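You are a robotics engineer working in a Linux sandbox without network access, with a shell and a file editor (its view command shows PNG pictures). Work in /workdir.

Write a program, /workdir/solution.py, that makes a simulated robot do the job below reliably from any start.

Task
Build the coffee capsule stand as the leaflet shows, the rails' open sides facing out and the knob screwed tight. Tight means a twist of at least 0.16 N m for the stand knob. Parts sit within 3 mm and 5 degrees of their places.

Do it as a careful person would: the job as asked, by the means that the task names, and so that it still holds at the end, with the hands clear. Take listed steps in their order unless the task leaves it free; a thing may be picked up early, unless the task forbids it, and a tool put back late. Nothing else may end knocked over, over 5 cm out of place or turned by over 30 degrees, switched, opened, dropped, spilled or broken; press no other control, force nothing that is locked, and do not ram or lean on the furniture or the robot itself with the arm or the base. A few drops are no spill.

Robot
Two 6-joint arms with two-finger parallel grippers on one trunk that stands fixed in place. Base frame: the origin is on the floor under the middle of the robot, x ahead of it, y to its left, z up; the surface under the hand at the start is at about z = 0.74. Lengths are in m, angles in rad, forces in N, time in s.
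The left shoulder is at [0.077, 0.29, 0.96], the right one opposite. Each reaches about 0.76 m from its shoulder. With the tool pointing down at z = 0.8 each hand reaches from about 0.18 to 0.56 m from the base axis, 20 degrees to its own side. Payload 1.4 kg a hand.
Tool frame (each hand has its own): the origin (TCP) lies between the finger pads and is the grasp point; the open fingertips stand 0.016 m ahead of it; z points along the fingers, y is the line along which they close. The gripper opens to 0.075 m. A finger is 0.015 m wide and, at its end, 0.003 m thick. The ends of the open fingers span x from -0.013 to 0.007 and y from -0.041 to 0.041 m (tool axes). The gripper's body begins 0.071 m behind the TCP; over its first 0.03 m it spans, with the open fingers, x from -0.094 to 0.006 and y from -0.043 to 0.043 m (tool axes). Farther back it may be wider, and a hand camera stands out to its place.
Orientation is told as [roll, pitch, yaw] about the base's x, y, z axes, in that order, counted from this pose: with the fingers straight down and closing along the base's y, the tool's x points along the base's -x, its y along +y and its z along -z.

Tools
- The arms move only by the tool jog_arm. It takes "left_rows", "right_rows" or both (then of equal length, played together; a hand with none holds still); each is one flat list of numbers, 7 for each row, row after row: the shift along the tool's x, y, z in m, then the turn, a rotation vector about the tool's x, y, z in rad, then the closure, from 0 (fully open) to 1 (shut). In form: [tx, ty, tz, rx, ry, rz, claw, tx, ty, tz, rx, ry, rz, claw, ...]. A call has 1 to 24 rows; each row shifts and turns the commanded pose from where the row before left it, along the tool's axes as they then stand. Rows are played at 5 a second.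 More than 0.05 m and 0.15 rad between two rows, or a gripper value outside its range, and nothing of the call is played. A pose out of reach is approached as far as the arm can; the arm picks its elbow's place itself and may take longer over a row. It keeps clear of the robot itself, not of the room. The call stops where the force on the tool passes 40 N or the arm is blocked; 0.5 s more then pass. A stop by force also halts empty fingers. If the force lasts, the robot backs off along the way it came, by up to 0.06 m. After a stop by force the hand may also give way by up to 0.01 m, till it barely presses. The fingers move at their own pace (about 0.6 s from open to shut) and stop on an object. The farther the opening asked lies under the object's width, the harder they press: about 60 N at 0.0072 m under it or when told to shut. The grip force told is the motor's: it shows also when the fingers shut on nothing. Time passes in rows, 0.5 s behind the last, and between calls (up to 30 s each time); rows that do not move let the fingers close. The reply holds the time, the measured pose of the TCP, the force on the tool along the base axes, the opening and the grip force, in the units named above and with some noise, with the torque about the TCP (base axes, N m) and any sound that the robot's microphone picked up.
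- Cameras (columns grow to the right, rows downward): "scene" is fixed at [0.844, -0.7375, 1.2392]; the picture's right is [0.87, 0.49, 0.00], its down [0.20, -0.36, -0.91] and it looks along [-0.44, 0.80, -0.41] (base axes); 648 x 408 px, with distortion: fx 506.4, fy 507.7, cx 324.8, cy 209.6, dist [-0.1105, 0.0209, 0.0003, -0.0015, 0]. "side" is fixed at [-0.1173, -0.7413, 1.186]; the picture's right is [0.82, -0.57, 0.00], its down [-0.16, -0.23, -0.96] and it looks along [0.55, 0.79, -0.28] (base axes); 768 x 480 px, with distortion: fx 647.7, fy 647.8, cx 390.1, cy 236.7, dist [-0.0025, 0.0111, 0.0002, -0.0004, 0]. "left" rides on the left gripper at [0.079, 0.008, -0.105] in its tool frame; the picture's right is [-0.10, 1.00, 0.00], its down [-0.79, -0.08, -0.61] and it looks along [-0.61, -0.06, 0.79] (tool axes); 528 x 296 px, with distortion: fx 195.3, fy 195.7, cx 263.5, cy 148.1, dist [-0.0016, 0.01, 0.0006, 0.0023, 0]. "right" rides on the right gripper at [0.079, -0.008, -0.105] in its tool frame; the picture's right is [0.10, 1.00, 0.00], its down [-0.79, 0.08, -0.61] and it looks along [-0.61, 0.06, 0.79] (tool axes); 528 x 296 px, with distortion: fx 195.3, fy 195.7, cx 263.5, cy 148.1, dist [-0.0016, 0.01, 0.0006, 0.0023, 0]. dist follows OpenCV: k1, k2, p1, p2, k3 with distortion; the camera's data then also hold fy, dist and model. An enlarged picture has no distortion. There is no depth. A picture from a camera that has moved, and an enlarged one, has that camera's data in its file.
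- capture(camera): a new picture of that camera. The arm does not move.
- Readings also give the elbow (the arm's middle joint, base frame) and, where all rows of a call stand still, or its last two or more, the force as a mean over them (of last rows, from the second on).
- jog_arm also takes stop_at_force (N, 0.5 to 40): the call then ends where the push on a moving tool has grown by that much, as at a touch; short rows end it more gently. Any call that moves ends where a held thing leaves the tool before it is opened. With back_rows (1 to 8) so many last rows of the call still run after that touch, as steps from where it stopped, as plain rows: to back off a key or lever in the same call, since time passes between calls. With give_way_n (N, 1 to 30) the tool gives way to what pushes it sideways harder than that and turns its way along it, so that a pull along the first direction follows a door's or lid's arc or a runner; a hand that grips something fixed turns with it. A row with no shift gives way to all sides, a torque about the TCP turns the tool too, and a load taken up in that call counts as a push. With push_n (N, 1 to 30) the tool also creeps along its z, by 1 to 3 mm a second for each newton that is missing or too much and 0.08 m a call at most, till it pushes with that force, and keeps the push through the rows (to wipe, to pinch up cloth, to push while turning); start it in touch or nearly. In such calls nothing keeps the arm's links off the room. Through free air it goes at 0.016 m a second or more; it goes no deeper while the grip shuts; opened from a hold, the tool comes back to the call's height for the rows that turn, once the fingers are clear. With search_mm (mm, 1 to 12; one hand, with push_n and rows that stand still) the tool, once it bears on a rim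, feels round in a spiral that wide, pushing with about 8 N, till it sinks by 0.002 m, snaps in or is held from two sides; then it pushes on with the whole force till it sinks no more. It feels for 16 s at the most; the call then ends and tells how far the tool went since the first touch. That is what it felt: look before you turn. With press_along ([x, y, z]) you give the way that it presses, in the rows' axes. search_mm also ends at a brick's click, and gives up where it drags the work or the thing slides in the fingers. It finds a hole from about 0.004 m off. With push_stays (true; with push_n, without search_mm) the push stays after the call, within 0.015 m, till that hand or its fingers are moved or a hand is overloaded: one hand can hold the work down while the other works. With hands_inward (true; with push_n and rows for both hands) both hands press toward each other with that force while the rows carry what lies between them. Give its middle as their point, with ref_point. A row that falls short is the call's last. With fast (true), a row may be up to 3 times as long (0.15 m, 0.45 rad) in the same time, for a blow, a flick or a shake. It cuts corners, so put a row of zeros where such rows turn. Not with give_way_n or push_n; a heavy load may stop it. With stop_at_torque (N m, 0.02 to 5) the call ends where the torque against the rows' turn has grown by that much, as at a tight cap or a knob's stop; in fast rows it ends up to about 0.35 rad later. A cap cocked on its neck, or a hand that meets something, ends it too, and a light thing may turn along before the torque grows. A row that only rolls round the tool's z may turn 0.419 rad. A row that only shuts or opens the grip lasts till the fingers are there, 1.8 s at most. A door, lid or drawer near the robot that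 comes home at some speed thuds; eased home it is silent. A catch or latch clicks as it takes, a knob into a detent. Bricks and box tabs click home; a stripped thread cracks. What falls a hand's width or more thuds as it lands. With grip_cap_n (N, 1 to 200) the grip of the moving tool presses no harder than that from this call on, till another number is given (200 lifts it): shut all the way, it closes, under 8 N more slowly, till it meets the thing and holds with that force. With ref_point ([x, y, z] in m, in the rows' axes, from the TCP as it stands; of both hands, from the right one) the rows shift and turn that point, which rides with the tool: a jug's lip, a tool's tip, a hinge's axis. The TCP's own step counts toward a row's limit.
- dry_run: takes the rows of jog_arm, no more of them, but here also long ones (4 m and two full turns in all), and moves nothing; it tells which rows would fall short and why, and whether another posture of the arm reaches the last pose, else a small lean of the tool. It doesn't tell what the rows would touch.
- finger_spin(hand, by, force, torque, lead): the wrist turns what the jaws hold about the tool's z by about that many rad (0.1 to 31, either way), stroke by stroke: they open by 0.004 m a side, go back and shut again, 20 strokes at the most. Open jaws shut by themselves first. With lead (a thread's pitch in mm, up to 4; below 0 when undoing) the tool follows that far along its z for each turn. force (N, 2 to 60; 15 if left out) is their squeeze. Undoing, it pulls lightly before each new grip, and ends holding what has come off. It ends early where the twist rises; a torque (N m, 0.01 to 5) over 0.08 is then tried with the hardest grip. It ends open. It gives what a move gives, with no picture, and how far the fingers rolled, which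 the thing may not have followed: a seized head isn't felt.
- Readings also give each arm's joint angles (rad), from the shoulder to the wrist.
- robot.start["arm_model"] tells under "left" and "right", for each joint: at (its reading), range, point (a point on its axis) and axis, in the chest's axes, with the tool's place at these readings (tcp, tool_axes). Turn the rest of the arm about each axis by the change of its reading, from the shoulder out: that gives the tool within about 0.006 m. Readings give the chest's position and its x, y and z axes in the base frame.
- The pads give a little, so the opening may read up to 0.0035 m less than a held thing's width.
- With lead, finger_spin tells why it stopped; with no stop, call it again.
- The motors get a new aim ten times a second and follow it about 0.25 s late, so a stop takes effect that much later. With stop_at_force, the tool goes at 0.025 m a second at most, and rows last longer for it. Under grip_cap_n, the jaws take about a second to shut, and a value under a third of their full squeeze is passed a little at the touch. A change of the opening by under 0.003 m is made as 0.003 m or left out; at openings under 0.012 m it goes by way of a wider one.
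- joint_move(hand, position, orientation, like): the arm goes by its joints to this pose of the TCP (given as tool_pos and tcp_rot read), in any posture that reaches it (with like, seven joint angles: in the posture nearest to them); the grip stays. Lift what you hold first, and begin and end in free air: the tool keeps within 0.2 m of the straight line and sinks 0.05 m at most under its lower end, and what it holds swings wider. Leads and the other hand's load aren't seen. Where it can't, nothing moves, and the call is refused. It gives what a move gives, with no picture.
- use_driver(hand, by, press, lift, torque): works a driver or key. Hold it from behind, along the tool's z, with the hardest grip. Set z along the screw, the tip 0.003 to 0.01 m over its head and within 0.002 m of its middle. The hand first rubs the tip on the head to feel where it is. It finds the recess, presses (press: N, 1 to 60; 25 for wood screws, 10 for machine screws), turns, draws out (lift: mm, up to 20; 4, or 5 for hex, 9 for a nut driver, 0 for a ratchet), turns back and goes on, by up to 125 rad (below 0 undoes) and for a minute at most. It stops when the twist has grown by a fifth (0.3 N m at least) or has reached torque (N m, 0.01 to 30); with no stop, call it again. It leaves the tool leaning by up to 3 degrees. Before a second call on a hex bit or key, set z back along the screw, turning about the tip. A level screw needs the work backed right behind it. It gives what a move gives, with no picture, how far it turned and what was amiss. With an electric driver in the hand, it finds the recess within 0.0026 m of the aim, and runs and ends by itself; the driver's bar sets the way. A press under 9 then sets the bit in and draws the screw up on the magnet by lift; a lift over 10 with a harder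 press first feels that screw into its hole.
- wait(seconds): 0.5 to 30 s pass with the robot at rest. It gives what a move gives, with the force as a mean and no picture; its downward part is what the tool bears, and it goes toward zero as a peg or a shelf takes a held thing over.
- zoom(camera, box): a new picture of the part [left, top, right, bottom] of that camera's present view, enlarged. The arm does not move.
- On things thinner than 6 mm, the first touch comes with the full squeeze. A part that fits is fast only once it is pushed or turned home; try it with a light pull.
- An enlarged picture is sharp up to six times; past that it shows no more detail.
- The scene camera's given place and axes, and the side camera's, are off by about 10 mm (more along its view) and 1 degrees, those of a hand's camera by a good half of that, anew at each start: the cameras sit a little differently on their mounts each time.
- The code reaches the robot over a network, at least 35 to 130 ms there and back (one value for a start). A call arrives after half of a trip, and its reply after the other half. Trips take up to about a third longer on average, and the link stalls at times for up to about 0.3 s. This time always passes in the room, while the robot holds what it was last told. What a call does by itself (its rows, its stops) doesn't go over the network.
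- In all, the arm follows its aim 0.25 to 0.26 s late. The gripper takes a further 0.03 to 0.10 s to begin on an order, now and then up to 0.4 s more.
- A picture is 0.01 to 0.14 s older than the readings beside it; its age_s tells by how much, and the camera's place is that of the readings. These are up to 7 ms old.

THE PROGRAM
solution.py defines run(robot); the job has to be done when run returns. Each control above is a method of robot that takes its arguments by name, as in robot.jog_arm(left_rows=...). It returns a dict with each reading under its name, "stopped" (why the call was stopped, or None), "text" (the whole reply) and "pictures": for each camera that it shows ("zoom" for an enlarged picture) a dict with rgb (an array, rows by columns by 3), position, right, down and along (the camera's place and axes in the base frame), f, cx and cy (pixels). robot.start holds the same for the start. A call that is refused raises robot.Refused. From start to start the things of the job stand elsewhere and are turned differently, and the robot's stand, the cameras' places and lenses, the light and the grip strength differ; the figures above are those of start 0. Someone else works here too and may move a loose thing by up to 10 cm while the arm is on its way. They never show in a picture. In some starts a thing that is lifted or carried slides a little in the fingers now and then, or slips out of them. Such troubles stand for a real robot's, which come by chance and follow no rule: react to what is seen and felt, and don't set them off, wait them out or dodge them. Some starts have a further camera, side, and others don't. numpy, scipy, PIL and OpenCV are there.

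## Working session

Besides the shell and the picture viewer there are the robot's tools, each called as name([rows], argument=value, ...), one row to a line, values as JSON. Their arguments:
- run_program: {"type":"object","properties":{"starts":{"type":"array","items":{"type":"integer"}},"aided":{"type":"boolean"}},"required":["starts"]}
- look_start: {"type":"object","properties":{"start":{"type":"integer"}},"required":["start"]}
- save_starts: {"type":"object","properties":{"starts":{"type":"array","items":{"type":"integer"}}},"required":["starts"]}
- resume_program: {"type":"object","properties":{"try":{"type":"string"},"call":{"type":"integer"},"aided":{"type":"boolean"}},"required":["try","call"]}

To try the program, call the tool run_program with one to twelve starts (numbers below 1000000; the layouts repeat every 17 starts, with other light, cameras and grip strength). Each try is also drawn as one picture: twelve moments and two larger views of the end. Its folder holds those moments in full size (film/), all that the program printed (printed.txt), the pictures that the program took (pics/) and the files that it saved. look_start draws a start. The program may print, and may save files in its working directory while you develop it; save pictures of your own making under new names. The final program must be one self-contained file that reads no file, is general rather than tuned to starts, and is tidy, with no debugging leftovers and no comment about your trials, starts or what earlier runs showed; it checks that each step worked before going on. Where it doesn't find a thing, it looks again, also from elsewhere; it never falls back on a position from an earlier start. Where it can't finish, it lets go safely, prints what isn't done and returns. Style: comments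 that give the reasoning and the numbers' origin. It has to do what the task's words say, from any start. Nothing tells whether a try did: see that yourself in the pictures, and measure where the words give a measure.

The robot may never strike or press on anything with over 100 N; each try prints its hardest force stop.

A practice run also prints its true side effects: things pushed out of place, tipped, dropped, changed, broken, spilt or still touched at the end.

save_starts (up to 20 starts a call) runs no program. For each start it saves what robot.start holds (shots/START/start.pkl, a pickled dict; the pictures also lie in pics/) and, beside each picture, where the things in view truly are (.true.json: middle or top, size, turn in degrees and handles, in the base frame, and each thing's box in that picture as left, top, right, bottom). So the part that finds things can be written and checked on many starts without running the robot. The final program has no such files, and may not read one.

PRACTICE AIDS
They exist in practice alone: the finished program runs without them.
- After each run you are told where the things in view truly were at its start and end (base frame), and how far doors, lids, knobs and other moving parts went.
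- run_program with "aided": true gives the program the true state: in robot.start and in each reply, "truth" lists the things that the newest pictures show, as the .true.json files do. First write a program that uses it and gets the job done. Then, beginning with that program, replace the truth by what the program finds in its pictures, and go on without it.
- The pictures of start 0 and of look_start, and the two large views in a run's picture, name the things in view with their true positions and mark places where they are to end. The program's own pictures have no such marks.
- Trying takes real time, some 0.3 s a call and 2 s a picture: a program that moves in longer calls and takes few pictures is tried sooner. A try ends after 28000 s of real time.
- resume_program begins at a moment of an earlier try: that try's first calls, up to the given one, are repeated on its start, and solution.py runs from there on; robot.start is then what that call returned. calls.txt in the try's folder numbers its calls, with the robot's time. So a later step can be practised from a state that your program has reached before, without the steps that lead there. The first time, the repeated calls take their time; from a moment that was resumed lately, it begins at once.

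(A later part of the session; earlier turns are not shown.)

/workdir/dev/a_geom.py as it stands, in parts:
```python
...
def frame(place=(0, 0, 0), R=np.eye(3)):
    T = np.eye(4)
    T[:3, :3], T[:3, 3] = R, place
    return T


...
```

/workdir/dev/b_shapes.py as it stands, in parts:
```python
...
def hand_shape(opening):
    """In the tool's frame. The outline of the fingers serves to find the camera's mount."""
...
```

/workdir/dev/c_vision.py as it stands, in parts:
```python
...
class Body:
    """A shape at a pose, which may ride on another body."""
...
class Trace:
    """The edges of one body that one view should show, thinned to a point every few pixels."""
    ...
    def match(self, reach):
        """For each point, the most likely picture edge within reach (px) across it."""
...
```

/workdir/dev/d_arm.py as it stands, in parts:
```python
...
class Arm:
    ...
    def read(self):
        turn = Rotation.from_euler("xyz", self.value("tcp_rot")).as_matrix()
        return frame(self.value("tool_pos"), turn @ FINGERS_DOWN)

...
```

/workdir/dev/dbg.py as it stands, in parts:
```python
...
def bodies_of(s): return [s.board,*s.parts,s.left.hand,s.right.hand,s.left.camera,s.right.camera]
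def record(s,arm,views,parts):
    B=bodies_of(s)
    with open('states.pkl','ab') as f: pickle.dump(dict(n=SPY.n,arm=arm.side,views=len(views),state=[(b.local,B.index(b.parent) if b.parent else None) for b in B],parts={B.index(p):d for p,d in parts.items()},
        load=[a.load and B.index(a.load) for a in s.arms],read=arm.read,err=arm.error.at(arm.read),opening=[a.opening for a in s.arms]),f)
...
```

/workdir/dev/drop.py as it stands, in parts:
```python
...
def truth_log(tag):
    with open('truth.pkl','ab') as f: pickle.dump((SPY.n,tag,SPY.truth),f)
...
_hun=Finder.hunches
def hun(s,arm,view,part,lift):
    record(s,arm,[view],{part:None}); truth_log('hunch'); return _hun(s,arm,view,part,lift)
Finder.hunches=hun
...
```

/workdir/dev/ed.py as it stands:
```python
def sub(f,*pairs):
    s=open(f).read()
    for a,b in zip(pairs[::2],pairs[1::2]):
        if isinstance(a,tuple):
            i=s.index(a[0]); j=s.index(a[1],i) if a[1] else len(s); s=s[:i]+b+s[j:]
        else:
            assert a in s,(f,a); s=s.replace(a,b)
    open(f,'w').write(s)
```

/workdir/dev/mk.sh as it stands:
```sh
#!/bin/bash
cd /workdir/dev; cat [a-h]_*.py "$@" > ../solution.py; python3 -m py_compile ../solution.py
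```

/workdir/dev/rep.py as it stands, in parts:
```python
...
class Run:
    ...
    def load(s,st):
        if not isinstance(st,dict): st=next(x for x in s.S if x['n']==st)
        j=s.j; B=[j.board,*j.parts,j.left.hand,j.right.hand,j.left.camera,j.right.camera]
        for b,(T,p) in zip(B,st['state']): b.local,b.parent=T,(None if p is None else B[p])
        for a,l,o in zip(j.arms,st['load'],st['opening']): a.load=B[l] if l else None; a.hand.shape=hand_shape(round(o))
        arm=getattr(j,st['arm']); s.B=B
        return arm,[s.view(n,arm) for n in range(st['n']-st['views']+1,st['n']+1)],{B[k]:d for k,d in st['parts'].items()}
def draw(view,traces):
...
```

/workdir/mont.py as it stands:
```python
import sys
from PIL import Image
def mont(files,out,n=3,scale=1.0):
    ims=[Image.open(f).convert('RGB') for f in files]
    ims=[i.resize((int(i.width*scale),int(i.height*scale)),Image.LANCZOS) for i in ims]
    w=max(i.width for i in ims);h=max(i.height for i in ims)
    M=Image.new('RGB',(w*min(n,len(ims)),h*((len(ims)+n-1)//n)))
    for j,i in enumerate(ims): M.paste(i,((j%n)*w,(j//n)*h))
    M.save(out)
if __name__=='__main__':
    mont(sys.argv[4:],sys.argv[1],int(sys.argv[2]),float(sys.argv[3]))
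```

```bash
cd /workdir/dev; python3 - <<'E'
from ed import sub
sub('drop.py', "    record(s,arm,[view],{part:None}); truth_log('hunch'); return _hun(s,arm,view,part,lift)", "    if part in bodies_of(s): record(s,arm,[view],{part:None}); truth_log('hunch')\n    return _hun(s,arm,view,part,lift)")
E
./mk.sh dbg.py drop.py; cat c_vision.py; cat ../lg; cat dry.py
```

```text
# ---------------------------------------------------------------------------
# Seeing: poses are found by laying the shapes' edges on the pictures' edges
# ---------------------------------------------------------------------------

class Body:
    """A shape at a pose, which may ride on another body."""

    def __init__(self, name, shape, local=None, parent=None, skin=-0.1 * MM):
        self.name, self.shape, self.local, self.parent, self.skin = name, shape, local, parent, skin

    @property
    def pose(self):
        return self.local if self.parent is None else self.parent.pose @ self.local

    @property
    def place(self):
        return self.pose[:3, 3]

    @property
    def known(self):
        return self.local is not None and (self.parent is None or self.parent.known)

    def put(self, pose, parent=None):
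        self.parent = parent
        self.local = pose if parent is None else inv(parent.pose) @ pose

    def rides_on(self, other):
        return self is other or (self.parent is not None and self.parent.rides_on(other))


class View:
    """An undistorted picture, and the camera (a Body) that took it."""

    def __init__(self, picture, camera):
        self.camera, self.rgb = camera, picture["rgb"]
        self.f, self.centre = picture["f"], np.array([picture["cx"], picture["cy"]]) - 0.5
        self.size = np.array(self.rgb.shape[1::-1])

    def tones(self):
        # The root evens out the contrast of edges on dark and on bright parts.
        return cv2.GaussianBlur(16 * np.sqrt(self.rgb.astype(np.float32) + 6), (0, 0), 0.7)

    def project(self, points):
        c = apply(inv(self.camera.pose), points)
        return self.centre + self.f * c[..., :2] / np.maximum(c[..., 2:], 1e-4)

    def inside(self, pixels, margin=2):
        return ((pixels >= margin) & (pixels <= self.size - 1 - margin)).all(-1)

    def rays(self, pixels):
        """Directions in the camera's axes."""
        xy = (np.asarray(pixels, float) - self.centre) / self.f
        return np.concatenate([xy, np.ones_like(xy[..., :1])], axis=-1)

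    def uncovered(self, bodies):
        """An image that is 0 on the bodies and right beside them, and 1 elsewhere."""
        image = np.ones(self.rgb.shape[:2], np.float32)
        for body in bodies:
            for _, corners in body.shape.solids:
                points = apply(body.pose, corners)
                if apply(inv(self.camera.pose), points)[:, 2].min() > 0.01:
                    hull = cv2.convexHull(self.project(points).astype(np.int32))
                    cv2.polylines(cv2.fillConvexPoly(image, hull, 0), [hull], True, 0, 7)
        return image

    def edge_maps(self, covering=(), explained=()):
        """For each of 8 directions, how clear (0 to 1) an edge runs within a pixel of each place.

        Left out is all that the covering bodies take up, and the edges of explained traces.
        """
        gx, gy = (cv2.Sobel(self.tones, cv2.CV_32F, *d, scale=1 / 8) for d in ((1, 0), (0, 1)))
        xx, xy, yy = ((a * b).sum(-1) for a, b in ((gx, gx), (gx, gy), (gy, gy)))
        strength = np.hypot(xx - yy, 2 * xy)
        clear = strength / (cv2.dilate(strength, np.ones((3, 3))) + 12 + 4 * np.median(strength))
        clear *= self.uncovered(covering)
        turn = np.arctan2(2 * xy, xx - yy) - np.arange(8)[:, None, None] * np.pi / 4
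        maps = np.array([cv2.dilate(m, np.ones((3, 3))) for m in clear * np.maximum(np.cos(turn), 0) ** 3])
        for trace in explained:
            trace.project()
            for k, (u, v) in zip(trace.directions(), trace.pixels.round().astype(int)):
                maps[np.arange(k - 1, k + 2) % 8, v - 3:v + 4, u - 3:u + 4] = 0
        maps[:, [0, -1]] = maps[:, :, [0, -1]] = 0
        return maps.astype(np.float32)

    def edge_odds(self):
        """Edge maps for several allowances (px), less what a hit by chance would earn thereabouts."""
        maps, odds = self.edge_maps(), {}
        for allowance in (1, 2, 3, 5):
            wide = [cv2.dilate(m, np.ones((2 * allowance - 1,) * 2)) for m in maps]
            odds[allowance] = np.array([cv2.blur(m, (3, 3)) - 0.7 * cv2.blur(m, (41, 41)) for m in wide])
        return odds

    def hidden(self, points, bodies):
        hidden = np.zeros(len(points), bool)
        for body in bodies:
            back, rest = inv(body.pose), ~hidden
            hidden[rest] = body.shape.hides(apply(back, self.camera.place),
                                            apply(back, points[rest]), body.skin)
        return hidden


def sample(image, pixels):
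    flat = pixels.reshape(-1, 2).astype(np.float32)
    grid = np.resize(flat, (len(flat) // 1024 + 1, 1024, 2))    # remap limits each side's length
    values = cv2.remap(image, grid, None, cv2.INTER_LINEAR, borderMode=cv2.BORDER_REPLICATE)
    return values.reshape(-1, *image.shape[2:])[:len(flat)].reshape(pixels.shape[:-1] + image.shape[2:])


class Trace:
    """The edges of one body that one view should show, thinned to a point every few pixels."""

    def __init__(self, view, body, scene, every=4):
        self.view, self.body = view, body
        points, tangents, labels = body.shape.edges_from(apply(inv(body.pose), view.camera.place))
        world = apply(body.pose, points)
        pixels = view.project(world)
        keep = np.flatnonzero(view.inside(pixels, 4))
        cells = (pixels[keep] // every).astype(int) @ [1, 1000] + labels[keep] * 1000000
        keep = keep[np.sort(np.unique(cells, return_index=True)[1])]
        keep = keep[~view.hidden(world[keep], scene)]
        self.points, self.tangents, self.labels = points[keep], tangents[keep], labels[keep]

    def project(self):
        T = self.body.pose
        self.world = apply(T, self.points)
        self.pixels = self.view.project(self.world)
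        self.along = unit(self.view.project(apply(T, self.points + 1e-4 * self.tangents)) - self.pixels)
        self.across = self.along[:, ::-1] * [1, -1]

    def importance(self):
        """Short edges count nearly like long ones, or a rail that slid along itself would pass."""
        _, edge, lengths = np.unique(self.labels, return_inverse=True, return_counts=True)
        return np.minimum(1, 12 / lengths[edge]) ** 0.75

    def directions(self):
        return (np.arctan2(self.across[:, 1], self.across[:, 0]) * 8 / np.pi).round().astype(int) % 8

    def support(self, maps, poses):
        """How well the edge maps bear the trace out, for each of many poses of the body."""
        if len(self.points) < 12:
            return np.zeros(len(poses))
        self.project()
        weights = np.cumsum(self.importance())
        some = np.unique(np.searchsorted(weights, np.linspace(0, weights[-1], 80)))
        seen = np.float32(inv(self.view.camera.pose) @ poses).transpose(1, 0, 2)
        x, y, z = seen[:3] @ np.float32(np.c_[self.points[some], np.ones(len(some))].T)
        scale = self.view.f / np.maximum(z, 1e-3)
        u, v = (np.clip(c * scale + (middle + 0.5), 0, size - 1).astype(int)
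                for c, middle, size in zip((x, y), self.view.centre, self.view.size))
        return maps[self.directions()[some], v, u].mean(1)

    def match(self, reach):
        """For each point, the most likely picture edge within reach (px) across it."""
        self.project()
        step = max(0.5, reach / 16)
        s = np.arange(-int(reach / step) - 3, int(reach / step) + 4) * step
        line = self.pixels[:, None] + s[:, None] * self.across[:, None]
        profile = sum(sample(self.view.tones, line + k * self.along[:, None]) for k in (-1.5, 0, 1.5)) / 3
        slope = norm((profile[:, 2:] - profile[:, :-2]) * self.body.shape.channels) / (2 * step)
        before, here, after, s = slope[:, :-2], slope[:, 1:-1], slope[:, 2:], s[2:-2]
        peak = (here >= before) & (here > after) & (here > 2.5)
        merit = peak * here / (here + 10) * np.exp(-(s / reach) ** 2)
        at = np.arange(len(merit)), merit.argmax(1)
        bend = np.minimum(before[at] - 2 * here[at] + after[at], -1e-6)
        self.miss = s[at[1]] + step * np.clip(0.5 * (before[at] - after[at]) / bend, -0.5, 0.5)
        self.found = self.pixels + self.miss[:, None] * self.across
        self.weight = peak[at] * here[at] ** 2 / (here[at] ** 2 + 36)

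    def gradient(self):
        """How many pixels each point moves across its edge for a metre along each base axis."""
        camera = self.view.camera.pose
        c = apply(inv(camera), self.world)
        g = np.c_[self.across, -(self.across * c[:, :2]).sum(1) / c[:, 2]] * self.view.f / c[:, 2:]
        return g @ camera[:3, :3].T

    def hits(self):
        return (np.abs(self.miss) < 1.3) & (self.weight > 0.2)

    def variety(self):
        """0 if the edges met are all parallel, as they are on any stripes; at most 0.5."""
        weights = self.importance() * self.hits()
        return np.linalg.eigvalsh((self.across.T * weights) @ self.across)[0] / weights.sum()


def fit(views, bodies, scene, free, reaches):
    """Moves the free bodies till the edges of `bodies` lie on those in the views.

    free maps a body to (expected pose, spread): six standard deviations of a step from that
    pose, in its parent's axes. Returns the traces, which tell how well the edges were met.
    """
    order = list(free)
    stiffness = np.concatenate([np.asarray(free[b][1], float) ** -2 for b in order])
    for k, reach in enumerate(reaches):
        if k % 2 == 0:
            traces = [Trace(v, b, scene) for v in views for b in bodies]
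            traces = [t for t in traces if len(t.points) > 2]
        for t in traces:
            t.match(reach)
        for _ in range(3):
            H = np.diag(stiffness)
            pull = stiffness * np.concatenate([offset(b.local, free[b][0]) for b in order])
            for t in traces:
                t.project()
                t.miss = ((t.found - t.pixels) * t.across).sum(1)
                g, J = t.gradient(), np.zeros((len(t.miss), len(pull)))
                for i, b in enumerate(order):
                    sign = t.body.rides_on(b) - t.view.camera.rides_on(b)
                    if sign:
                        axes = sign * (np.eye(3) if b.parent is None else b.parent.pose[:3, :3])
                        J[:, 6 * i:6 * i + 6] = np.c_[g @ axes, np.cross(t.world - b.place, g) @ axes]
                w = t.weight / (1 + (t.miss / (0.45 * reach)) ** 2) ** 2
                H += J.T @ (w[:, None] * J)
                pull += J.T @ (w * t.miss)
            for b, step in zip(order, np.linalg.solve(H, pull).reshape(-1, 6)):
                b.local = nudged(b.local, step)
    return traces


def seek(views, part, scene, doubt):
    """Moves the part to its likeliest pose within some times doubt, a spread as in fit.

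    fit alone may settle on the wrong one of several parallel edges. Here poses are drawn at
    random and the best of them are bred on, with ever less allowance for a miss.
    """
    rng, traces = np.random.default_rng(0), [Trace(view, part, scene) for view in views]
    pivot = part.pose @ inv(part.local) @ frame(apply(part.local, part.grip))
    draws = rng.standard_normal((6000, 6)) * rng.choice([0.3, 1, 2, 3], (6000, 1))
    for allowance in (5, 3, 2, 1, 1):
        moves = np.tile(np.eye(4), (len(draws), 1, 1))
        moves[:, :3, 3] = draws[:, :3] * doubt[:3]
        moves[:, :3, :3] = Rotation.from_rotvec(draws[:, 3:] * doubt[3:]).as_matrix()
        poses = pivot @ moves @ (inv(pivot) @ part.pose)
        # Log odds: neighbouring edge points are not independent, and the prior has long tails.
        odds = sum(min(t.importance().sum() / 2, 80) * t.support(t.view.edge_odds[allowance], poses) for t in traces)
        best = np.argsort(5 * np.log1p((draws ** 2).sum(1) / 4) - odds)[:50]
        scatter = 0.1 * allowance * np.linspace(0, 1.5, 40)[:, None, None]
        draws = (draws[best] + scatter * rng.standard_normal((40, 50, 6))).reshape(-1, 6)
    part.put(poses[best[0]], part.parent)


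def share_met(traces, body=None):
    """The share of the traced edges, or of one body's, that the pictures show."""
    traces = [t for t in traces if body in (None, t.body)]
    return sum(t.importance() @ t.hits() for t in traces) / max(10, sum(t.importance().sum() for t in traces))
#!/bin/bash
# lg RUN : short log
grep -v "^  \[.*\] \(look\|try\)\|twist_read\|^Trying" /workdir/runs/$1/log.txt | sed 's/  */ /g' | cut -c1-${2:-170}
"""kinematic dry run with perfect vision"""
import pickle,glob,json,time,sys,traceback
sys.path.insert(0,'/workdir')
exec(''.join(open(f).read() for f in sorted(glob.glob('/workdir/dev/[a-h]_*.py'))))
np.set_printoptions(precision=0,suppress=True,linewidth=200)
from tools_truth import truth
class Mock:
    class Refused(Exception): pass
    def __init__(s,i):
        s.start=pickle.load(open(f'/workdir/shots/{i}/start.pkl','rb')); s.n=0; s.rows=0; s.T={}; s.worst=(1,); s.slack=1
    def jog_arm(s,**k):
        side='left' if 'left_rows' in k else 'right'; arm=getattr(s.job,side); T=s.T.get(side,arm.read); s.n+=1
        for r in np.reshape(k[side+'_rows'],(-1,7)):
            assert norm(r[:3])<=.05 and norm(r[3:6])<=.15,r
            T=T@frame(r[:3],rot(r[3:6])); s.rows+=1
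            if arm.linkage.slack(T)<s.slack: s.slack=arm.linkage.slack(T); s.where='<'.join(f.name for f in traceback.extract_stack()[-3:-7:-1])
        s.T[side]=T; w=(1-r[6])*75
        if w==0: w=min((p for p in s.job.parts[1:] if p.known),key=lambda p:norm(p.outline-apply(T,PAD)).min()+.1*norm(p.place-apply(T,PAD))).width if not arm.load else arm.load.width
        tq=.4 if s.job.knob.known and s.job.knob.place[2]<BOARD_Z+KNOB_SEAT-.002 else .05
        return {'stopped':None,side+'_tool_pos':T[:3,3],side+'_tcp_rot':Rotation.from_matrix(T[:3,:3]@FINGERS_DOWN).as_euler('xyz'),side+'_grip_width':w*MM,side+'_torque':[0,0,tq]}
share_met=lambda *a:1.0
Arm.picture=lambda s,p=None:None
class Dry(Job):
    log=[]
    def find_board(s):
        s.board.local=frame([*s.true['foot'][:2,3],BOARD_Z])
        for a in s.arms: a.move(frame([.34,a.sign*.28,1],attitude(-a.sign*45*DEG,20*DEG)))
        s.setup(s)
    def measure(s,*a): return []
    def search(s,p,arm,expected=(),height=0):
        if p.last_pose is None or p.name=='foot':
            p.put(s.true[p.name])
            if p is s.ring:
                o=list(s.viewpoints(s.board.place+CELLS[:2])); a,T,_=o[s.rng.integers(len(o))]; s.travel(a,T)
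        else: p.put(p.last_pose)
    def lower(s,arm,goal,sag,stride=.005):
        Job.lower(s,arm,goal,sag,.02) if goal[2,3]>.7 else 0
        floor=BOARD_Z-(arm.load.shape.cloud@goal[2,:3]).min()
        arm.move(raised(goal,max(.004,floor-goal[2,3]))@inv(arm.load.local)); return .004
    def sight_knob(s,arm): s.knob.local[2,3]=max(KNOB_SEAT,s.kz); s.kz-=.0006
    def leave_knob(s,arm): Job.leave_knob(s,arm); s.knob.local[2,3]=max(KNOB_SEAT,s.kz); arm.move(s.knob_grip(heading_of(arm.pose),35*DEG))
    def start_thread(s,arm,goal,depth):
        s.kz=KNOB_START; P=Linkage.pressing; Linkage.pressing=lambda l,T,p,t=0:P(l,T,max(p,0),t)
        try: Job.start_thread(s,arm,goal,depth)
        finally: Linkage.pressing=P
    def plan(s,p,*a,**k):
        r=Job.plan(s,p,*a,**k); s.log.append(p.name[:2]+(f':{r[0].side[0]}{lean_of(r[1])/DEG:.0f}{r[2].name[:2]}' if r else '-')); return r
    def learn(s,*a): pass
    def grasp(s,arm,p,hold):
        Job.grasp(s,arm,p,hold)
        if s.log[-1][-1]=='-': s.log.append(f'G{arm.side[0]}{lean_of(arm.pose)/DEG:.0f}')
    def swivel(s,arm):
        s.log.append(f'sw{lean_of(inv(arm.load.local))/DEG:.0f}'); Job.swivel(s,arm)
    def put_aside(s,arm):
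        p=arm.load; Job.put_aside(s,arm); t=tilt_of(p.pose)/DEG; s.log.append(f'put{t:.0f}')
        if p.name!='rail':
            z=p.pose[:3,2]; p.put(p.resting(np.r_[p.place[:2],BOARD_Z],rot([0,0,bearing_of(z)])@rot([0,(0 if t<50 else 90 if t<118 else 180)*DEG,0])))
    def advance(s):
        s.before(s); Job.advance(s)
    def recover(s):
        s.bad+=1
        if s.bad>3: raise Hopeless('dry')
        Job.recover(s)
def dry(i,setup=lambda j:0,seed=0,before=lambda j:0):
    m=Mock(i); j=m.job=Dry(m); j.before=before; j.log=[]; j.bad=0; j.setup=setup; j.rng=np.random.default_rng(seed); j.true={'foot':frame([.41,.05,BOARD_Z] if i==10 else [.46,-.05,BOARD_Z])}
    for t in truth(i):
        for name,word,dz in (('foot','foot',0),('bearing','bearing',0),('black disc','black',0),('cream disc','cream',0),('knob','knob',0)):
            if word in t['name']:
                j.true[name]=upright([*t['centre'][:2],BOARD_Z],t.get('yaw',0)*DEG*(name!='foot'))
                if t.get('tilt',0)>20: j.true[name]=frame([t['centre'][0]+.003,t['centre'][1],.750],rot([0,-40*DEG,0]))
    t=time.time()
    try: j.build(); [j.park(a) for a in j.arms]; res='ok'
    except (Trouble,Hopeless) as e: res='FAIL '+str(e)
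    log=' '.join(k+(f'x{n}' if n>1 else '') for k,n in ((k,len(list(g))) for k,g in itertools.groupby(j.log)))
    print(i,res,m.n,'%.0fs'%(time.time()-t),'slack %.0f'%(m.slack/MM),m.where if m.slack<.006 else '',log,flush=True); return j
if __name__=='__main__':
    for i in map(int,sys.argv[1:]): dry(i,seed=i)
```

run_program(starts=[17,18], aided=true)

```text
start 17: the program ran to its end; ended at 2091 s after 1501 calls; force stops 0; side effects: cs crown is still touched; picture: runs/015_start17/film.png
truly, at the start (base frame, m): thrust bearing middle [0.356, 0.107, 0.756], turned -151.0 degrees; black stand disc middle [0.329, 0.349, 0.764], turned 13.0 degrees; capsule rail middle [0.478, -0.17, 0.821], turned -90.0 degrees; capsule rail middle [0.478, -0.27, 0.821], turned -90.0 degrees; capsule rail middle [0.378, -0.17, 0.821], turned -90.0 degrees; capsule rail middle [0.378, -0.27, 0.821], turned -90.0 degrees; cream stand disc middle [0.51, 0.168, 0.764], turned 46.0 degrees; stand knob middle [0.31, -0.046, 0.763], turned -175.0 degrees; letter flap of flat 8 middle [0.292, -0.596, 1.04], turned to -0.0 degrees (shut 0.0, open 80.0); letter box door of flat 8 middle [0.292, -0.596, 1.007], turned to 0.0 degrees (shut 0.0, open 88.0); letter box lock of flat 8 middle [0.192, -0.61, 0.99], turned to 0.0 degrees (shut 0.0, open 90.0); letter box door of flat 6 middle [0.292, -0.596, 1.132], turned to 0.0 degrees (shut 0.0, open 88.0); letter box lock of flat 7 middle [0.462, -0.61, 0.99], turned to 0.0 degrees (shut 0.0, open 90.0); letter box lock of flat 5 middle [0.462, -0.61, 1.115], turned to 0.0 degrees (shut 0.0, open 90.0); green work board middle [0.43, 0.0, 0.752], turned -90.0 degrees; capsule stand foot middle [0.46, 0.0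, 0.845], turned -90.0 degrees
truly, at the end (base frame, m): thrust bearing middle [0.46, 0.001, 0.773], turned -152.0 degrees; black stand disc middle [0.459, 0.001, 0.79], turned -79.0 degrees; capsule rail middle [0.448, 0.044, 0.845], turned 11.0 degrees; capsule rail middle [0.46, -0.163, 0.778], turned -4.0 degrees; capsule rail middle [0.415, -0.005, 0.844], turned -79.0 degrees; capsule rail middle [0.488, -0.169, 0.822], turned -90.0 degrees; cream stand disc middle [0.423, 0.274, 0.79], turned 55.0 degrees; stand knob middle [0.31, -0.046, 0.763], turned -175.0 degrees; letter box door of flat 8 middle [0.292, -0.596, 1.007], turned to 0.0 degrees (shut 0.0, open 88.0); letter flap of flat 8 middle [0.292, -0.596, 1.04], turned to -0.0 degrees (shut 0.0, open 80.0); letter box door of flat 6 middle [0.292, -0.596, 1.132], turned to 0.0 degrees (shut 0.0, open 88.0); letter box lock of flat 7 middle [0.462, -0.61, 0.99], turned to 0.0 degrees (shut 0.0, open 90.0); capsule stand foot middle [0.459, 0.001, 0.845], turned -90.0 degrees; green work board middle [0.43, 0.0, 0.752], turned -90.0 degrees; letter box lock of flat 5 middle [0.462, -0.61, 1.115], turned to 0.0 degrees (shut 0.0, open 90.0); letter box door of flat 7 middle [0.562, -0.596, 1.007], turned to 0.0 degrees (shut 0.0, open 88.0)
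truly, parts that move: letter flap of flat 8 turns from 0 (shut) to 80 (open) degrees: -0 at the start, -0 to -0 on the way, -0 at the end; letter box door of flat 8 turns from 0 (shut) to 88 (open) degrees: 0 at the start, 0 to 0 on the way, 0 at the end; letter box lock of flat 8 turns from 0 (shut) to 90 (open) degrees: 0 at the start, 0 to 0 on the way, 0 at the end; letter box door of flat 6 turns from 0 (shut) to 88 (open) degrees: 0 at the start, 0 to 0 on the way, 0 at the end; letter box lock of flat 7 turns from 0 (shut) to 90 (open) degrees: 0 at the start, 0 to 0 on the way, 0 at the end; letter box lock of flat 5 turns from 0 (shut) to 90 (open) degrees: 0 at the start, 0 to 0 on the way, 0 at the end; letter box door of flat 7 turns from 0 (shut) to 88 (open) degrees: 0 at the start, 0 to 0 on the way, 0 at the end; letter flap of flat 7 turns from 0 (shut) to 80 (open) degrees: -0 at the start, -0 to -0 on the way, -0 at the end

start 18: the program ran to its end; ended at 694 s after 647 calls; force stops 0; side effects: none; picture: runs/015_start18/film.png
truly, at the start (base frame, m): thrust bearing middle [0.355, 0.085, 0.756], turned 68.0 degrees; black stand disc middle [0.241, 0.007, 0.764], turned -177.0 degrees; capsule rail middle [0.428, -0.22, 0.821], turned -90.0 degrees; capsule rail middle [0.428, -0.32, 0.821], turned -90.0 degrees; capsule rail middle [0.328, -0.22, 0.821], turned -90.0 degrees; capsule rail middle [0.328, -0.32, 0.821], turned -90.0 degrees; cream stand disc middle [0.519, 0.2, 0.764], turned 68.0 degrees; stand knob middle [0.277, -0.123, 0.763], turned -122.0 degrees; capsule stand foot middle [0.41, -0.05, 0.845], turned -90.0 degrees; green work board middle [0.38, -0.05, 0.752], turned -90.0 degrees
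truly, at the end (base frame, m): thrust bearing middle [0.364, 0.008, 0.756], turned 101.0 degrees; black stand disc middle [0.241, 0.007, 0.764], turned -177.0 degrees; capsule rail middle [0.428, -0.22, 0.821], turned -90.0 degrees; capsule rail middle [0.428, -0.32, 0.821], turned -90.0 degrees; capsule rail middle [0.328, -0.22, 0.821], turned -90.0 degrees; capsule rail middle [0.328, -0.32, 0.821], turned -90.0 degrees; cream stand disc middle [0.519, 0.2, 0.764], turned 68.0 degrees; stand knob middle [0.277, -0.123, 0.763], turned -122.0 degrees; letter box door of flat 8 middle [0.242, -0.646, 1.007], turned to 0.0 degrees (shut 0.0, open 88.0); letter flap of flat 8 middle [0.242, -0.646, 1.04], turned to -0.0 degrees (shut 0.0, open 80.0); letter box lock of flat 7 middle [0.412, -0.66, 0.99], turned to 0.0 degrees (shut 0.0, open 90.0); letter box door of flat 6 middle [0.242, -0.646, 1.132], turned to 0.0 degrees (shut 0.0, open 88.0); letter box lock of flat 5 middle [0.412, -0.66, 1.115], turned to 0.0 degrees (shut 0.0, open 90.0); letter flap of flat 6 middle [0.242, -0.646, 1.165], turned to -0.0 degrees (shut 0.0, open 80.0); letter box door of flat 7 middle [0.512, -0.646, 1.007], turned to 0.0 degrees (shut 0.0, open 88.0); letter flap of flat 7 middle [0.512, -0.646, 1.04], turned to -0.0 degrees (shut 0.0, open 80.0)
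truly, parts that move: letter box door of flat 8 turns from 0 (shut) to 88 (open) degrees: 0 at the start, 0 to 0 on the way, 0 at the end; letter flap of flat 8 turns from 0 (shut) to 80 (open) degrees: -0 at the start, -0 to -0 on the way, -0 at the end; letter box door of flat 6 turns from 0 (shut) to 88 (open) degrees: 0 at the start, 0 to 0 on the way, 0 at the end; letter flap of flat 6 turns from 0 (shut) to 80 (open) degrees: -0 at the start, -0 to -0 on the way, -0 at the end; letter box lock of flat 7 turns from 0 (shut) to 90 (open) degrees: 0 at the start, 0 to 0 on the way, 0 at the end; letter box lock of flat 5 turns from 0 (shut) to 90 (open) degrees: 0 at the start, 0 to 0 on the way, 0 at the end; letter box lock of flat 8 turns from 0 (shut) to 90 (open) degrees: 0 at the start, 0 to 0 on the way, 0 at the end; letter box door of flat 7 turns from 0 (shut) to 88 (open) degrees: 0 at the start, 0 to 0 on the way, 0 at the end
```

```bash
cd /workdir; ./lg 015_start17 150 | grep -v "find_mount\|first_fix\|lower\|grasp"; echo; ./lg 015_start18 150 | grep -v "find_mount\|first_fix" | head -60
```

```text
[16] find_board [454.9 -9.5 752. ] 
[18] search foot [454.8 -9.3 752.3] tilt 0.2 yaw -5 
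[20] find_stand foot [455. -9.5 752. ] tilt 0.0 yaw -5 
[22] search black disc [323.7 340.1 752.1] tilt 0.1 yaw 13 
[32] search cream disc [504.6 158.4 752.1] tilt 0.1 yaw 46 (5s)
[34] search knob [305. -56.2 768.8] tilt 179.8 yaw -179 
[36] search bearing [350.7 97.2 752.3] tilt 1.1 yaw 90 
[36] plan bearing right lean 35 from 45 to seat 40 
[50] DROP lift bearing [-111.1 104.7 21. ] -> [([0.353, 0.103, 0.756], -151.0, 0)]
[50] TROUBLE dropped carry<mount<advance<adv<build
[55] inspect stand 
[57] search bearing [347.3 93.7 752. ] tilt 0.0 yaw 0 
[57] plan bearing right lean 35 from 45 to seat 40 
[105] sits bearing True [ 0.1 0.1 -0.1 0.2 -0.1 -0.4]
[105] inspect bearing [455. -8.9 768. ] tilt 0.2 yaw -5 
[105] plan black disc left lean 35 from 58 to seat -50 
[119] DROP lift black disc [-132.7 349.3 22.9] -> [([0.322, 0.352, 0.764], 13.0, 11)]
[119] TROUBLE dropped carry<mount<advance<adv<build
[124] inspect stand 
[129] search black disc [321.8 340.3 752.4] tilt 10.2 yaw 13 (3s)
[129] plan black disc left lean 40 from 58 to seat -50 
[177] sits black disc True [ 0.1 -0. 0.3 -0. 0. -84.4]
[177] inspect black disc [455. -9.1 777. ] tilt 0.0 yaw -89 
[177] plan rail right lean 35 from 0 to slot 1 
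[213] turn_carousel -9 r lead [ 1. -0.1 -1.9] gap 51.7 
[222] sits rail True [ 0.4 1.2 -0.5 -0.1 -0.2 -0.5]
[222] inspect rail [412.8 -3.7 844. ] tilt 2.8 yaw -7 
[222] plan rail right lean 40 from 0 to slot 83 
[238] DROP lift rail [ 18.1 -171.1 87. ] -> [([0.552, -0.169, 0.763], -89.0, 97)]
[238] TROUBLE dropped carry<mount<advance<adv<build
[245] sits rail True [-0.2 0.5 -0.2 -0.2 -0.1 -0.8]
[245] inspect stand 
[247] search rail [ 546.1 -178.3 760.9] tilt 97.2 yaw 179 (4s)
[247] plan rail NONE 
[247] plan rail NONE 
[260] landing [-150. 120. 5.4] tilt 91 in hand 135 
[270] put_aside . 
[272] search rail [307.1 104.2 759.9] tilt 90.5 yaw -96 
[272] plan rail NONE 
[272] plan rail NONE 
[284] sits rail True [ 0.1 0.4 -0. 0.1 0. -0.5]
[284] inspect stand 
[290] search rail [312.5 118.1 756. ] tilt 90.0 yaw 130 (11s)
[290] plan rail NONE 
[290] plan rail NONE 
[304] landing [-150. -120. 67.7] tilt 0 in hand 85 
[307] in hand lean 85 pad [-3.5 -0. 47.1] met 0.88
[319] in hand lean 56 pad [-6. -0.2 43.1] met 0.96
[330] in hand lean 37 pad [-8.5 -0.2 41.8] met 0.90
[330] swivel lean 37 pad [-8.5 -0.2 41.8] 
[330] TROUBLE no free holder can be reached into_holder<put_aside<make_reachable<mount<advance<adv<build
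[333] TROUBLE no free holder can be reached into_holder<put_aside<empty<recover<build
[345] sits rail True [ 0.2 0.4 -0.1 0.1 0.1 -0.6]
[345] inspect stand 
[347] search rail [ 303.3 -124.7 819.6] tilt 0.5 yaw -90 (5s)
[347] plan rail left lean 40 from -90 to slot -97 
[385] turn_carousel 89 l lead [-0.7 0.2 -2.7] gap 51.7 
[394] sits rail True [-0.4 -0.2 -0.1 0.1 0.2 -1. ]
[394] sits rail True [-0.2 -0. 0.2 -0.1 0. 1.9]
[394] inspect rail [413.4 -3.8 844.7] tilt 3.2 yaw -10 
[394] plan rail NONE 
[394] plan rail NONE 
[394] plan rail NONE 
[394] plan rail left lean 40 from -10 to slot -80 
[405] turn_carousel -70 l lead [ 0.6 -0.1 -0.4] gap 51.7 
[414] sits rail True [-0. -0.1 -0.1 0.2 0.1 -0.1]
[414] sits rail True [ 0.3 -0.1 0.2 0.3 0.1 -1.7]
[414] inspect rail [443.3 31.2 844.2] tilt 3.1 yaw -77 
[414] plan rail right lean 35 from 0 to slot 104 
[428] DROP travel 3 rail [ -51.1 -184.9 98. ] -> [([0.448, 0.042, 0.845], 12.0, 177), ([0.476, -0.193, 0.77], -69.0, 90)]
[428] TROUBLE dropped carry<mount<advance<adv<build
[435] sits rail True [-0. 0.2 -0. 0.1 -0. -0.3]
[435] sits rail True [ 0.2 -0.2 -0.2 -0.4 0.2 -0.9]
[435] inspect stand 
[437] search rail [ 479.4 -204. 758.2] tilt 88.0 yaw 43 (4s)
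[437] plan rail NONE 
[437] plan rail NONE 
[455] landing [-150. 90. 4.] tilt 90 in hand 115 
[467] put_aside . 
[469] search rail [305.8 84.1 756.2] tilt 89.9 yaw 173 (2s)
[469] plan rail NONE 
[469] plan rail NONE 
[483] landing [-150. -120. 67.7] tilt 0 in hand 85 
[486] in hand lean 85 pad [-3.6 0. 46.4] met 0.88
[498] in hand lean 55 pad [-6.4 -0.3 42. ] met 0.94
[511] in hand lean 38 pad [-8.9 -0.2 41.2] met 0.90
[511] swivel lean 38 pad [-8.9 -0.2 41.2] 
[511] TROUBLE no free holder can be reached into_holder<put_aside<make_reachable<mount<advance<adv<build
[514] TROUBLE no free holder can be reached into_holder<put_aside<empty<recover<build
 [520] heard: thud
[527] sits rail True [-0. -0.2 -0.1 0.3 0.1 -0.1]
[527] sits rail True [ 0.3 -0.2 0.2 0.3 -0. -1.6]
[527] inspect stand 
[529] search rail [ 299. -193.9 756.1] tilt 90.0 yaw 54 (5s)
[529] plan rail NONE 
[529] plan rail NONE 
[546] landing [-150. 150. 67.6] tilt 0 in hand 85 
[549] in hand lean 85 pad [-2.6 0. 46.7] met 0.91
[561] in hand lean 57 pad [-4.6 -0.1 42.1] met 0.94
[572] in hand lean 39 pad [-8.1 -0.1 40.9] met 0.92
[572] swivel lean 39 pad [-8.1 -0.1 40.9] 
[594] put_aside . (3s)
SKIP rail
[594] plan rail right lean 40 from 0 to slot 103 
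[609] DROP travel 2 rail [ -16.6 -214.4 92.9] -> [([0.449, 0.043, 0.844], 10.0, 177), ([0.463, -0.163, 0.778], -6.0, 90), ([0.488, -0.169, 0.822], -90
[609] TROUBLE dropped carry<mount<advance<adv<build
[616] sits rail True [-0.1 0.2 -0.1 0. -0.1 -0.3]
[616] sits rail True [ 0.1 -0.1 -0.2 -0.2 0.1 -0.8]
[616] inspect stand 
[639] NOT FOUND rail
[639] plan cream disc left lean 40 from -14 to seat -48 
[654] DROP travel 2 cream disc [ 39.9 169.6 134.4] -> [([0.495, 0.172, 0.764], 46.0, 0)]
[654] TROUBLE dropped carry<mount<advance<adv<build
[661] sits rail True [ 0. -0.1 -0.1 0.2 0.1 -0.1]
[661] sits rail True [ 0.5 -0.2 0.1 0.2 0. -1.6]
[661] inspect stand 
[663] search cream disc [489.3 163.2 752. ] tilt 0.0 yaw 46 
[663] plan cream disc left lean 40 from -14 to seat -48 
[758] TROUBLE the cream disc does not go in insert<mount<advance<adv<build
[761] landing [-30. 270. 0.2] tilt 0 in hand 44 
[772] put_aside . 
[779] sits rail True [-0.3 -0.1 -0.1 0.3 0.1 -0.1]
[779] sits rail True [-0.2 -0.2 0.1 0.3 0. -1.4]
[779] inspect stand 
[784] search cream disc [425.7 261.6 752.2] tilt 0.2 yaw 55 (4s)
[784] plan cream disc left lean 40 from -5 to seat -49 
[874] TROUBLE the cream disc does not go in insert<mount<advance<adv<build
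[877] landing [-30. 270. 0.1] tilt 0 in hand 43 
[888] put_aside . 
[895] sits rail True [-0.1 -0.3 -0.2 0.2 0.2 -0. ]
[895] sits rail True [-0.4 -0.1 0.1 0.3 0.1 -0.9]
[895] inspect stand 
[900] search cream disc [425. 261.7 752.2] tilt 0.2 yaw 54 (4s)
[900] plan cream disc left lean 40 from -6 to seat -48 
[991] TROUBLE the cream disc does not go in insert<mount<advance<adv<build
[994] landing [-30. 270. 0.2] tilt 0 in hand 43 
[1005] put_aside . 
[1012] sits rail True [-0.2 -0.3 -0.2 0.2 0.2 0.4]
[1012] sits rail True [-0.4 0.1 -0.1 0.2 0.2 0.1]
[1012] inspect stand 
[1017] search cream disc [425.9 260.8 752.2] tilt 0.2 yaw 55 (4s)
[1017] plan cream disc left lean 40 from -5 to seat -49 
[1112] TROUBLE the cream disc does not go in insert<mount<advance<adv<build
[1115] landing [-30. 270. 0.1] tilt 0 in hand 42 
[1127] put_aside . 
[1134] sits rail True [-0.1 -0.3 -0.3 0.1 0.2 0.4]
[1134] sits rail True [-0.2 -0. -0.2 0.1 0.2 0.1]
[1134] inspect stand 
[1139] search cream disc [426.1 260.7 752.2] tilt 0.2 yaw 55 (4s)
[1139] plan cream disc left lean 40 from -5 to seat -49 
[1230] TROUBLE the cream disc does not go in insert<mount<advance<adv<build
[1233] landing [-30. 270. 0.3] tilt 0 in hand 44 
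[1245] put_aside . 
[1252] sits rail True [-0.2 -0.2 -0.3 0.2 0.2 0.4]
[1252] sits rail True [-0.2 -0. -0.2 0.1 0.1 -0. ]
[1252] inspect stand 
[1257] search cream disc [426.8 260.8 752.2] tilt 0.2 yaw 54 (3s)
[1257] plan cream disc left lean 40 from -6 to seat -49 
[1346] TROUBLE the cream disc does not go in insert<mount<advance<adv<build
[1349] landing [-30. 270. 0.7] tilt 1 in hand 45 
[1361] put_aside . 
[1368] sits rail True [-0.1 -0.3 -0.3 0.1 0.1 0.4]
[1368] sits rail True [-0.1 -0.1 -0.2 0.1 0.1 0.1]
[1368] inspect stand 
[1373] search cream disc [423. 265.5 752.2] tilt 0.2 yaw 55 (3s)
[1373] plan cream disc left lean 40 from -5 to seat -49 
[1462] TROUBLE the cream disc does not go in insert<mount<advance<adv<build
[1465] landing [-30. 270. 2.1] tilt 2 in hand 46 
[1478] put_aside . 
[1485] sits rail True [-0.2 -0.2 -0.3 0.1 0.1 0.3]
[1485] sits rail True [-0.2 -0. -0.2 0.2 0.1 -0. ]
[1485] inspect stand 
[1490] search cream disc [422. 264.2 752.2] tilt 0.2 yaw 55 (4s)
[1490] plan cream disc left lean 40 from -5 to seat -49 
ABORT
cpu 207 wall 5366

[16] find_board [402.2 -58.2 752. ] 
[18] search foot [402.1 -58.2 752.1] tilt 0.1 yaw 0 
[20] find_stand foot [402.2 -58.1 752. ] tilt 0.0 yaw 0 
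[22] search black disc [233.1 -1.5 752.1] tilt 0.1 yaw 3 
[32] search cream disc [510.6 191.6 752.1] tilt 0.1 yaw 68 (6s)
[34] search knob [ 267.4 -131.3 774. ] tilt 179.3 yaw -178 
[36] search bearing [346.7 76.8 752.1] tilt 0.3 yaw -0 
[36] plan bearing right lean 35 from 60 to seat 30 
[46] grasp r lead [-1.1 0.4 -2.2] gap 30.7 off [-0.8 -0.4 -0.4 -0. 0.1 -0.1] 
 [48] heard: thud
[50] DROP travel 3 bearing [-36.8 78. 168. ] -> [([0.362, 0.046, 0.756], 61.0, 0)]
[50] TROUBLE dropped carry<mount<advance<adv<build
[55] inspect stand 
[57] search bearing [353.9 37.2 752.1] tilt 0.3 yaw -0 
[57] plan bearing left lean 35 from -45 to seat -45 
[68] TROUBLE the bearing is not in the fingers check_grip<close_on<grasp<mount<advance<adv<build
[73] inspect stand 
[79] search bearing [354.3 34.1 752.2] tilt 0.6 yaw 0 (3s)
[79] plan bearing left lean 35 from -45 to seat -45 
[89] TROUBLE the bearing is not in the fingers check_grip<close_on<grasp<mount<advance<adv<build
[94] inspect stand 
[99] search bearing [354.7 30.7 752.1] tilt 0.4 yaw 0 (3s)
[99] plan bearing left lean 35 from -45 to seat -45 
[109] TROUBLE the bearing is not in the fingers check_grip<close_on<grasp<mount<advance<adv<build
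[114] inspect stand 
[119] search bearing [355.5 28.7 752.1] tilt 0.4 yaw 135 (3s)
[119] plan bearing left lean 35 from -45 to seat -60 
[129] TROUBLE the bearing is not in the fingers check_grip<close_on<grasp<mount<advance<adv<build
[134] inspect stand 
[139] search bearing [355.9 26.4 752.1] tilt 0.5 yaw 0 (3s)
[139] plan bearing left lean 35 from -45 to seat -45 
[151] TROUBLE the bearing is not in the fingers check_grip<close_on<grasp<mount<advance<adv<build
[156] inspect stand 
[161] search bearing [355.5 25. 752.1] tilt 0.2 yaw 45 (3s)
[161] plan bearing left lean 35 from -45 to seat -60 
[171] TROUBLE the bearing is not in the fingers check_grip<close_on<grasp<mount<advance<adv<build
[176] inspect stand 
[182] search bearing [356.1 23.3 752.1] tilt 0.5 yaw 0 (3s)
[182] plan bearing left lean 35 from -45 to seat -45 
[192] TROUBLE the bearing is not in the fingers check_grip<close_on<grasp<mount<advance<adv<build
[197] inspect stand 
[202] search bearing [357. 20.9 752.1] tilt 0.4 yaw 0 (3s)
[202] plan bearing left lean 40 from -45 to seat -45 
[212] TROUBLE the bearing is not in the fingers check_grip<close_on<grasp<mount<advance<adv<build
[217] inspect stand 
[222] search bearing [357.8 16.5 752.1] tilt 0.4 yaw 0 (3s)
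[222] plan bearing left lean 40 from -45 to seat -45 
[233] TROUBLE the bearing is not in the fingers check_grip<close_on<grasp<mount<advance<adv<build
[238] inspect stand 
[244] search bearing [359.9 13.1 752.1] tilt 0.5 yaw 0 (3s)
[244] plan bearing left lean 35 from -60 to seat -60 
[254] TROUBLE the bearing is not in the fingers check_grip<close_on<grasp<mount<advance<adv<build
[259] inspect stand 
[264] search bearing [360. 9.7 752.1] tilt 0.4 yaw 0 (3s)
[264] plan bearing left lean 40 from -60 to seat -60 
[275] TROUBLE the bearing is not in the fingers check_grip<close_on<grasp<mount<advance<adv<build
[280] inspect stand 
[285] search bearing [361.3 6.2 752.1] tilt 0.4 yaw 0 (3s)
[285] plan bearing left lean 40 from -60 to seat -60 
[296] TROUBLE the bearing is not in the fingers check_grip<close_on<grasp<mount<advance<adv<build
```

```bash
cd /workdir; grep -n "\[3[3-4]\]\|\[5[7-9]\]\|\[6[0-9]\]\|\[8[0-9]\]" runs/015_start18/log.txt | cut -c1-200; sed -n 60,70p runs/015_start18/calls.txt | cut -c1-200; ls runs/015_start18/ runs/015_start18/d | head -60 | tr '\n' ' '; cat dev/rep.py
```

```text
48:  [34] try knob [ 269.2 -130.9  751. ] tilt 0.5 yaw -2 0.86 186
49:  [34] try knob [ 268.7 -131.   769.7] tilt 179.3 yaw -178 0.91 164
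50:  [34] try knob [ 269.1 -130.9  751.1] tilt 0.5 yaw -3 0.85 187
51:  [34] try knob [ 275.9 -129.2  764.7] tilt 86.7 yaw 151 0.45 146
52:  [34] try knob [ 271.5 -140.   766.7] tilt 80.2 yaw 122 0.48 142
53:  [34] try knob [ 270.4 -139.4  765.6] tilt 89.6 yaw 46 0.46 135
54:[34] search knob [ 267.4 -131.3 774. ] tilt 179.3 yaw -178 
72:  [57] try bearing [354.7  38.8 750.3] tilt 0.3 yaw -0 1.04 274
73:  [57] try bearing [354.6  38.7 754.4] tilt 17.5 yaw -90 0.55 304
74:  [57] try bearing [354.4  38.2 750.9] tilt 0.1 yaw -180 0.97 275
75:  [57] try bearing [354.4  38.3 750.8] tilt 0.2 yaw -135 0.98 274
76:  [57] try bearing [348.2  26.  767.1] tilt 99.0 yaw -118 0.33 274
77:  [57] try bearing [353.7  36.7 758.9] tilt 42.8 yaw -120 0.53 327
78:[57] search bearing [353.9 37.2 752.1] tilt 0.3 yaw -0 
79:[57] plan bearing left lean 35 from -45 to seat -45 
80:  [62] look l 3.0/0.5 board:100 beari:97(0.9/0.4)
81:  [65] look l 0.8/0.2 board:100 beari:98(0.4/0.1)
82:[68] TROUBLE the bearing is not in the fingers check_grip<close_on<grasp<mount<advance<adv<build
96:  [83] look l 0.8/0.2 board:100 beari:96(1.8/0.5)
97:  [86] look l 0.1/0.1 board:100 beari:98(0.3/0.1)
98:[89] TROUBLE the bearing is not in the fingers check_grip<close_on<grasp<mount<advance<adv<build
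60 62.2 s jog_arm
61 62.3 s zoom
62 62.4 s zoom
63 64.3 s jog_arm
64 64.4 s zoom
65 64.5 s zoom
66 65.6 s jog_arm
67 66.5 s jog_arm
68 68.7 s jog_arm
69 70.5 s jog_arm
70 72.1 s jog_arm
runs/015_start18/: calls.txt d film film.png log.txt pics printed.txt solution.py states.pkl truth.pkl  runs/015_start18/d: 0007.png 0009.png 0014.png 0016.png 0018c95.png 0020.png 0022c102.png 0022c103.png 0027c104.png 0030.png 0032c101.png 0032c102.png 0034c85.png 0034c86.png 0034c91.png 0036c101.png 0036c95.png 0036c96.png 0036c97.png 0040.png 0043.png 0055.png 0057c104.png 0057c97.png 0057c98.png 0062.png 0065.png 0073.png 0077.png 0079c104.png 0079c73.png 0079c97.png 0083.png 0086.png 0094.png 0097.png 0099c103.png 0099c97.png 0103.png 0106.png 0114.png 0117.png 0119c71.png 0119c76.png 0119c96.png 0119c97.png 0123.png """replay of recorded states"""
import pickle,glob,json,time,sys,os
exec(''.join(open(f).read() for f in sorted(glob.glob('/workdir/dev/[a-h]_*.py'))))
np.set_printoptions(precision=1,suppress=True,linewidth=200)
SC=np.r_[[MM]*3,[DEG]*3]
class R: start=pickle.load(open('/workdir/shots/1/start.pkl','rb'))
class Run:
    def __init__(s,name):
        s.d='/workdir/runs/'+name; s.S=[]; f=open(s.d+'/states.pkl','rb')
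        while True:
            try: s.S.append(pickle.load(f))
            except EOFError: break
        s.P=dict(zip([int(l.split()[0]) for l in open(s.d+'/calls.txt') if 'zoom' in l],sorted(glob.glob(s.d+'/pics/*_zoom.png'),key=lambda p:int(os.path.basename(p).split('_')[0]))))
        s.j=Job(R)
    def view(s,n,arm):
        f=s.P[n]; p=json.load(open(f[:-3]+'json')); p['rgb']=np.ascontiguousarray(cv2.imread(f)[...,::-1]); return View(p,arm.camera)
    def load(s,st):
        if not isinstance(st,dict): st=next(x for x in s.S if x['n']==st)
        j=s.j; B=[j.board,*j.parts,j.left.hand,j.right.hand,j.left.camera,j.right.camera]
        for b,(T,p) in zip(B,st['state']): b.local,b.parent=T,(None if p is None else B[p])
        for a,l,o in zip(j.arms,st['load'],st['opening']): a.load=B[l] if l else None; a.hand.shape=hand_shape(round(o))
        arm=getattr(j,st['arm']); s.B=B
        return arm,[s.view(n,arm) for n in range(st['n']-st['views']+1,st['n']+1)],{B[k]:d for k,d in st['parts'].items()}
def draw(view,traces):
    im=(255*(view.rgb/255.)**.8).astype(np.uint8)
    for t in traces:
        if t.view is view:
            for p,h in zip(t.pixels,t.hits()):
                x,y=np.round(p).astype(int)
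                if 0<=x<im.shape[1] and 0<=y<im.shape[0]: im[y,x]=(0,255,255) if h else (255,0,255)
    return im
```

```bash
cd /workdir; python3 mont.py v/a.png 2 1 runs/015_start18/d/{0034c86,0034c91,0065}.png; python3 -c "
import cv2,numpy as np
a=[cv2.imread('runs/015_start18/d/'+n+'.png') for n in ('0034c86','0034c91','0065')]
cv2.imwrite('v/a.png',np.vstack([np.hstack(a[:2]),a[2]]))"; grep "find_mount\|first_fix" runs/015_start18/log.txt
```

```text
[4] find_mount 0.49630865631664794 [-3.8 1.2 -5.1 0.1 -0. -0.1] 
[5] first_fix True [ 57.8 58.2 -11.9 1.2 -0.5 1.3] mat [107. 131. 98.] 
[11] find_mount 0.91114667537472 [-7.1 0.3 5.3 0.3 0. -0.3] 
[12] first_fix True [-6.7 -8.6 -1. -1.6 -0.8 -2.3] mat [ 89. 115. 88.] 
```

View /workdir/v/a.png

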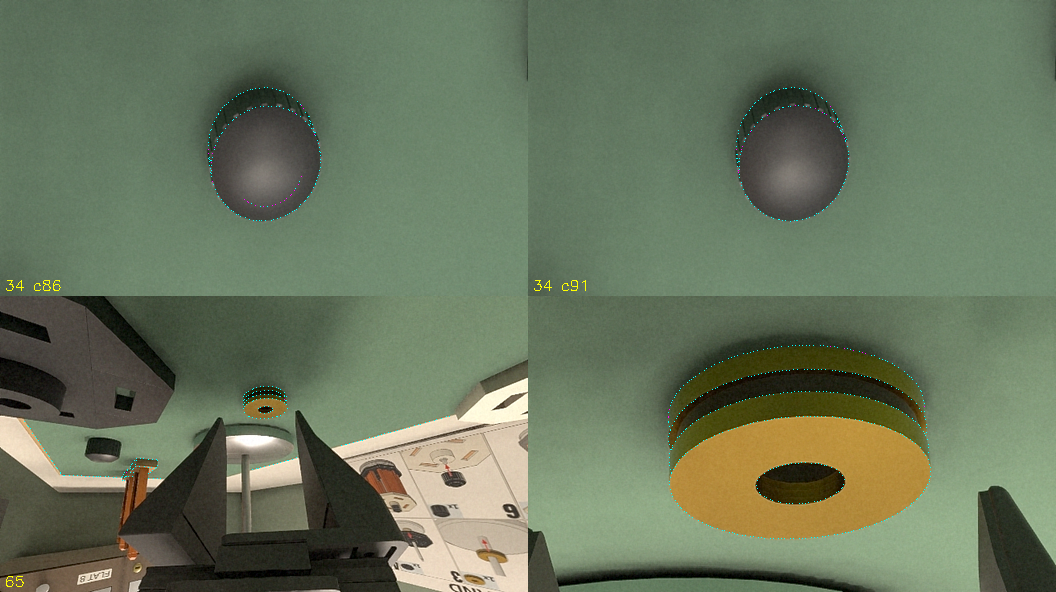

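```bash
cd /workdir; grep -h "find_mount" runs/01[2-5]*/log.txt | awk '{printf "%.2f ", $3}'; cat > dev/t15.py <<'E'
exec(open('/workdir/dev/rep.py').read())
r=Run('015_start18'); st=r.S[0]; arm,_,_=r.load(st)
view=r.view(4,arm)
fingers = Body("fingers", hand_shape(75), frame(), arm.hand)
ims=[]
for T in (arm.told_mount,arm.camera.local):
    arm.camera.local=T; t=Trace(view,fingers,[]); t.match(2); ims.append(draw(view,[t]))
cv2.imwrite('/workdir/v/a.png',np.hstack(ims)[...,::-1])
E
python3 dev/t15.py
```

```text
1.00 1.00 0.99 0.98 0.98 0.99 0.98 0.99 0.98 0.99 0.98 1.00 0.99 1.00 0.99 0.99 0.95 0.99 0.99 0.83 1.00 0.96 0.99 0.98 0.98 0.98 0.98 0.82 0.96 0.99 0.97 0.54 0.90 1.00 0.98 0.98 0.98 1.00 0.99 1.00 0.24 0.99 1.00 0.79 0.99 0.99 0.98 0.50 0.91 
```

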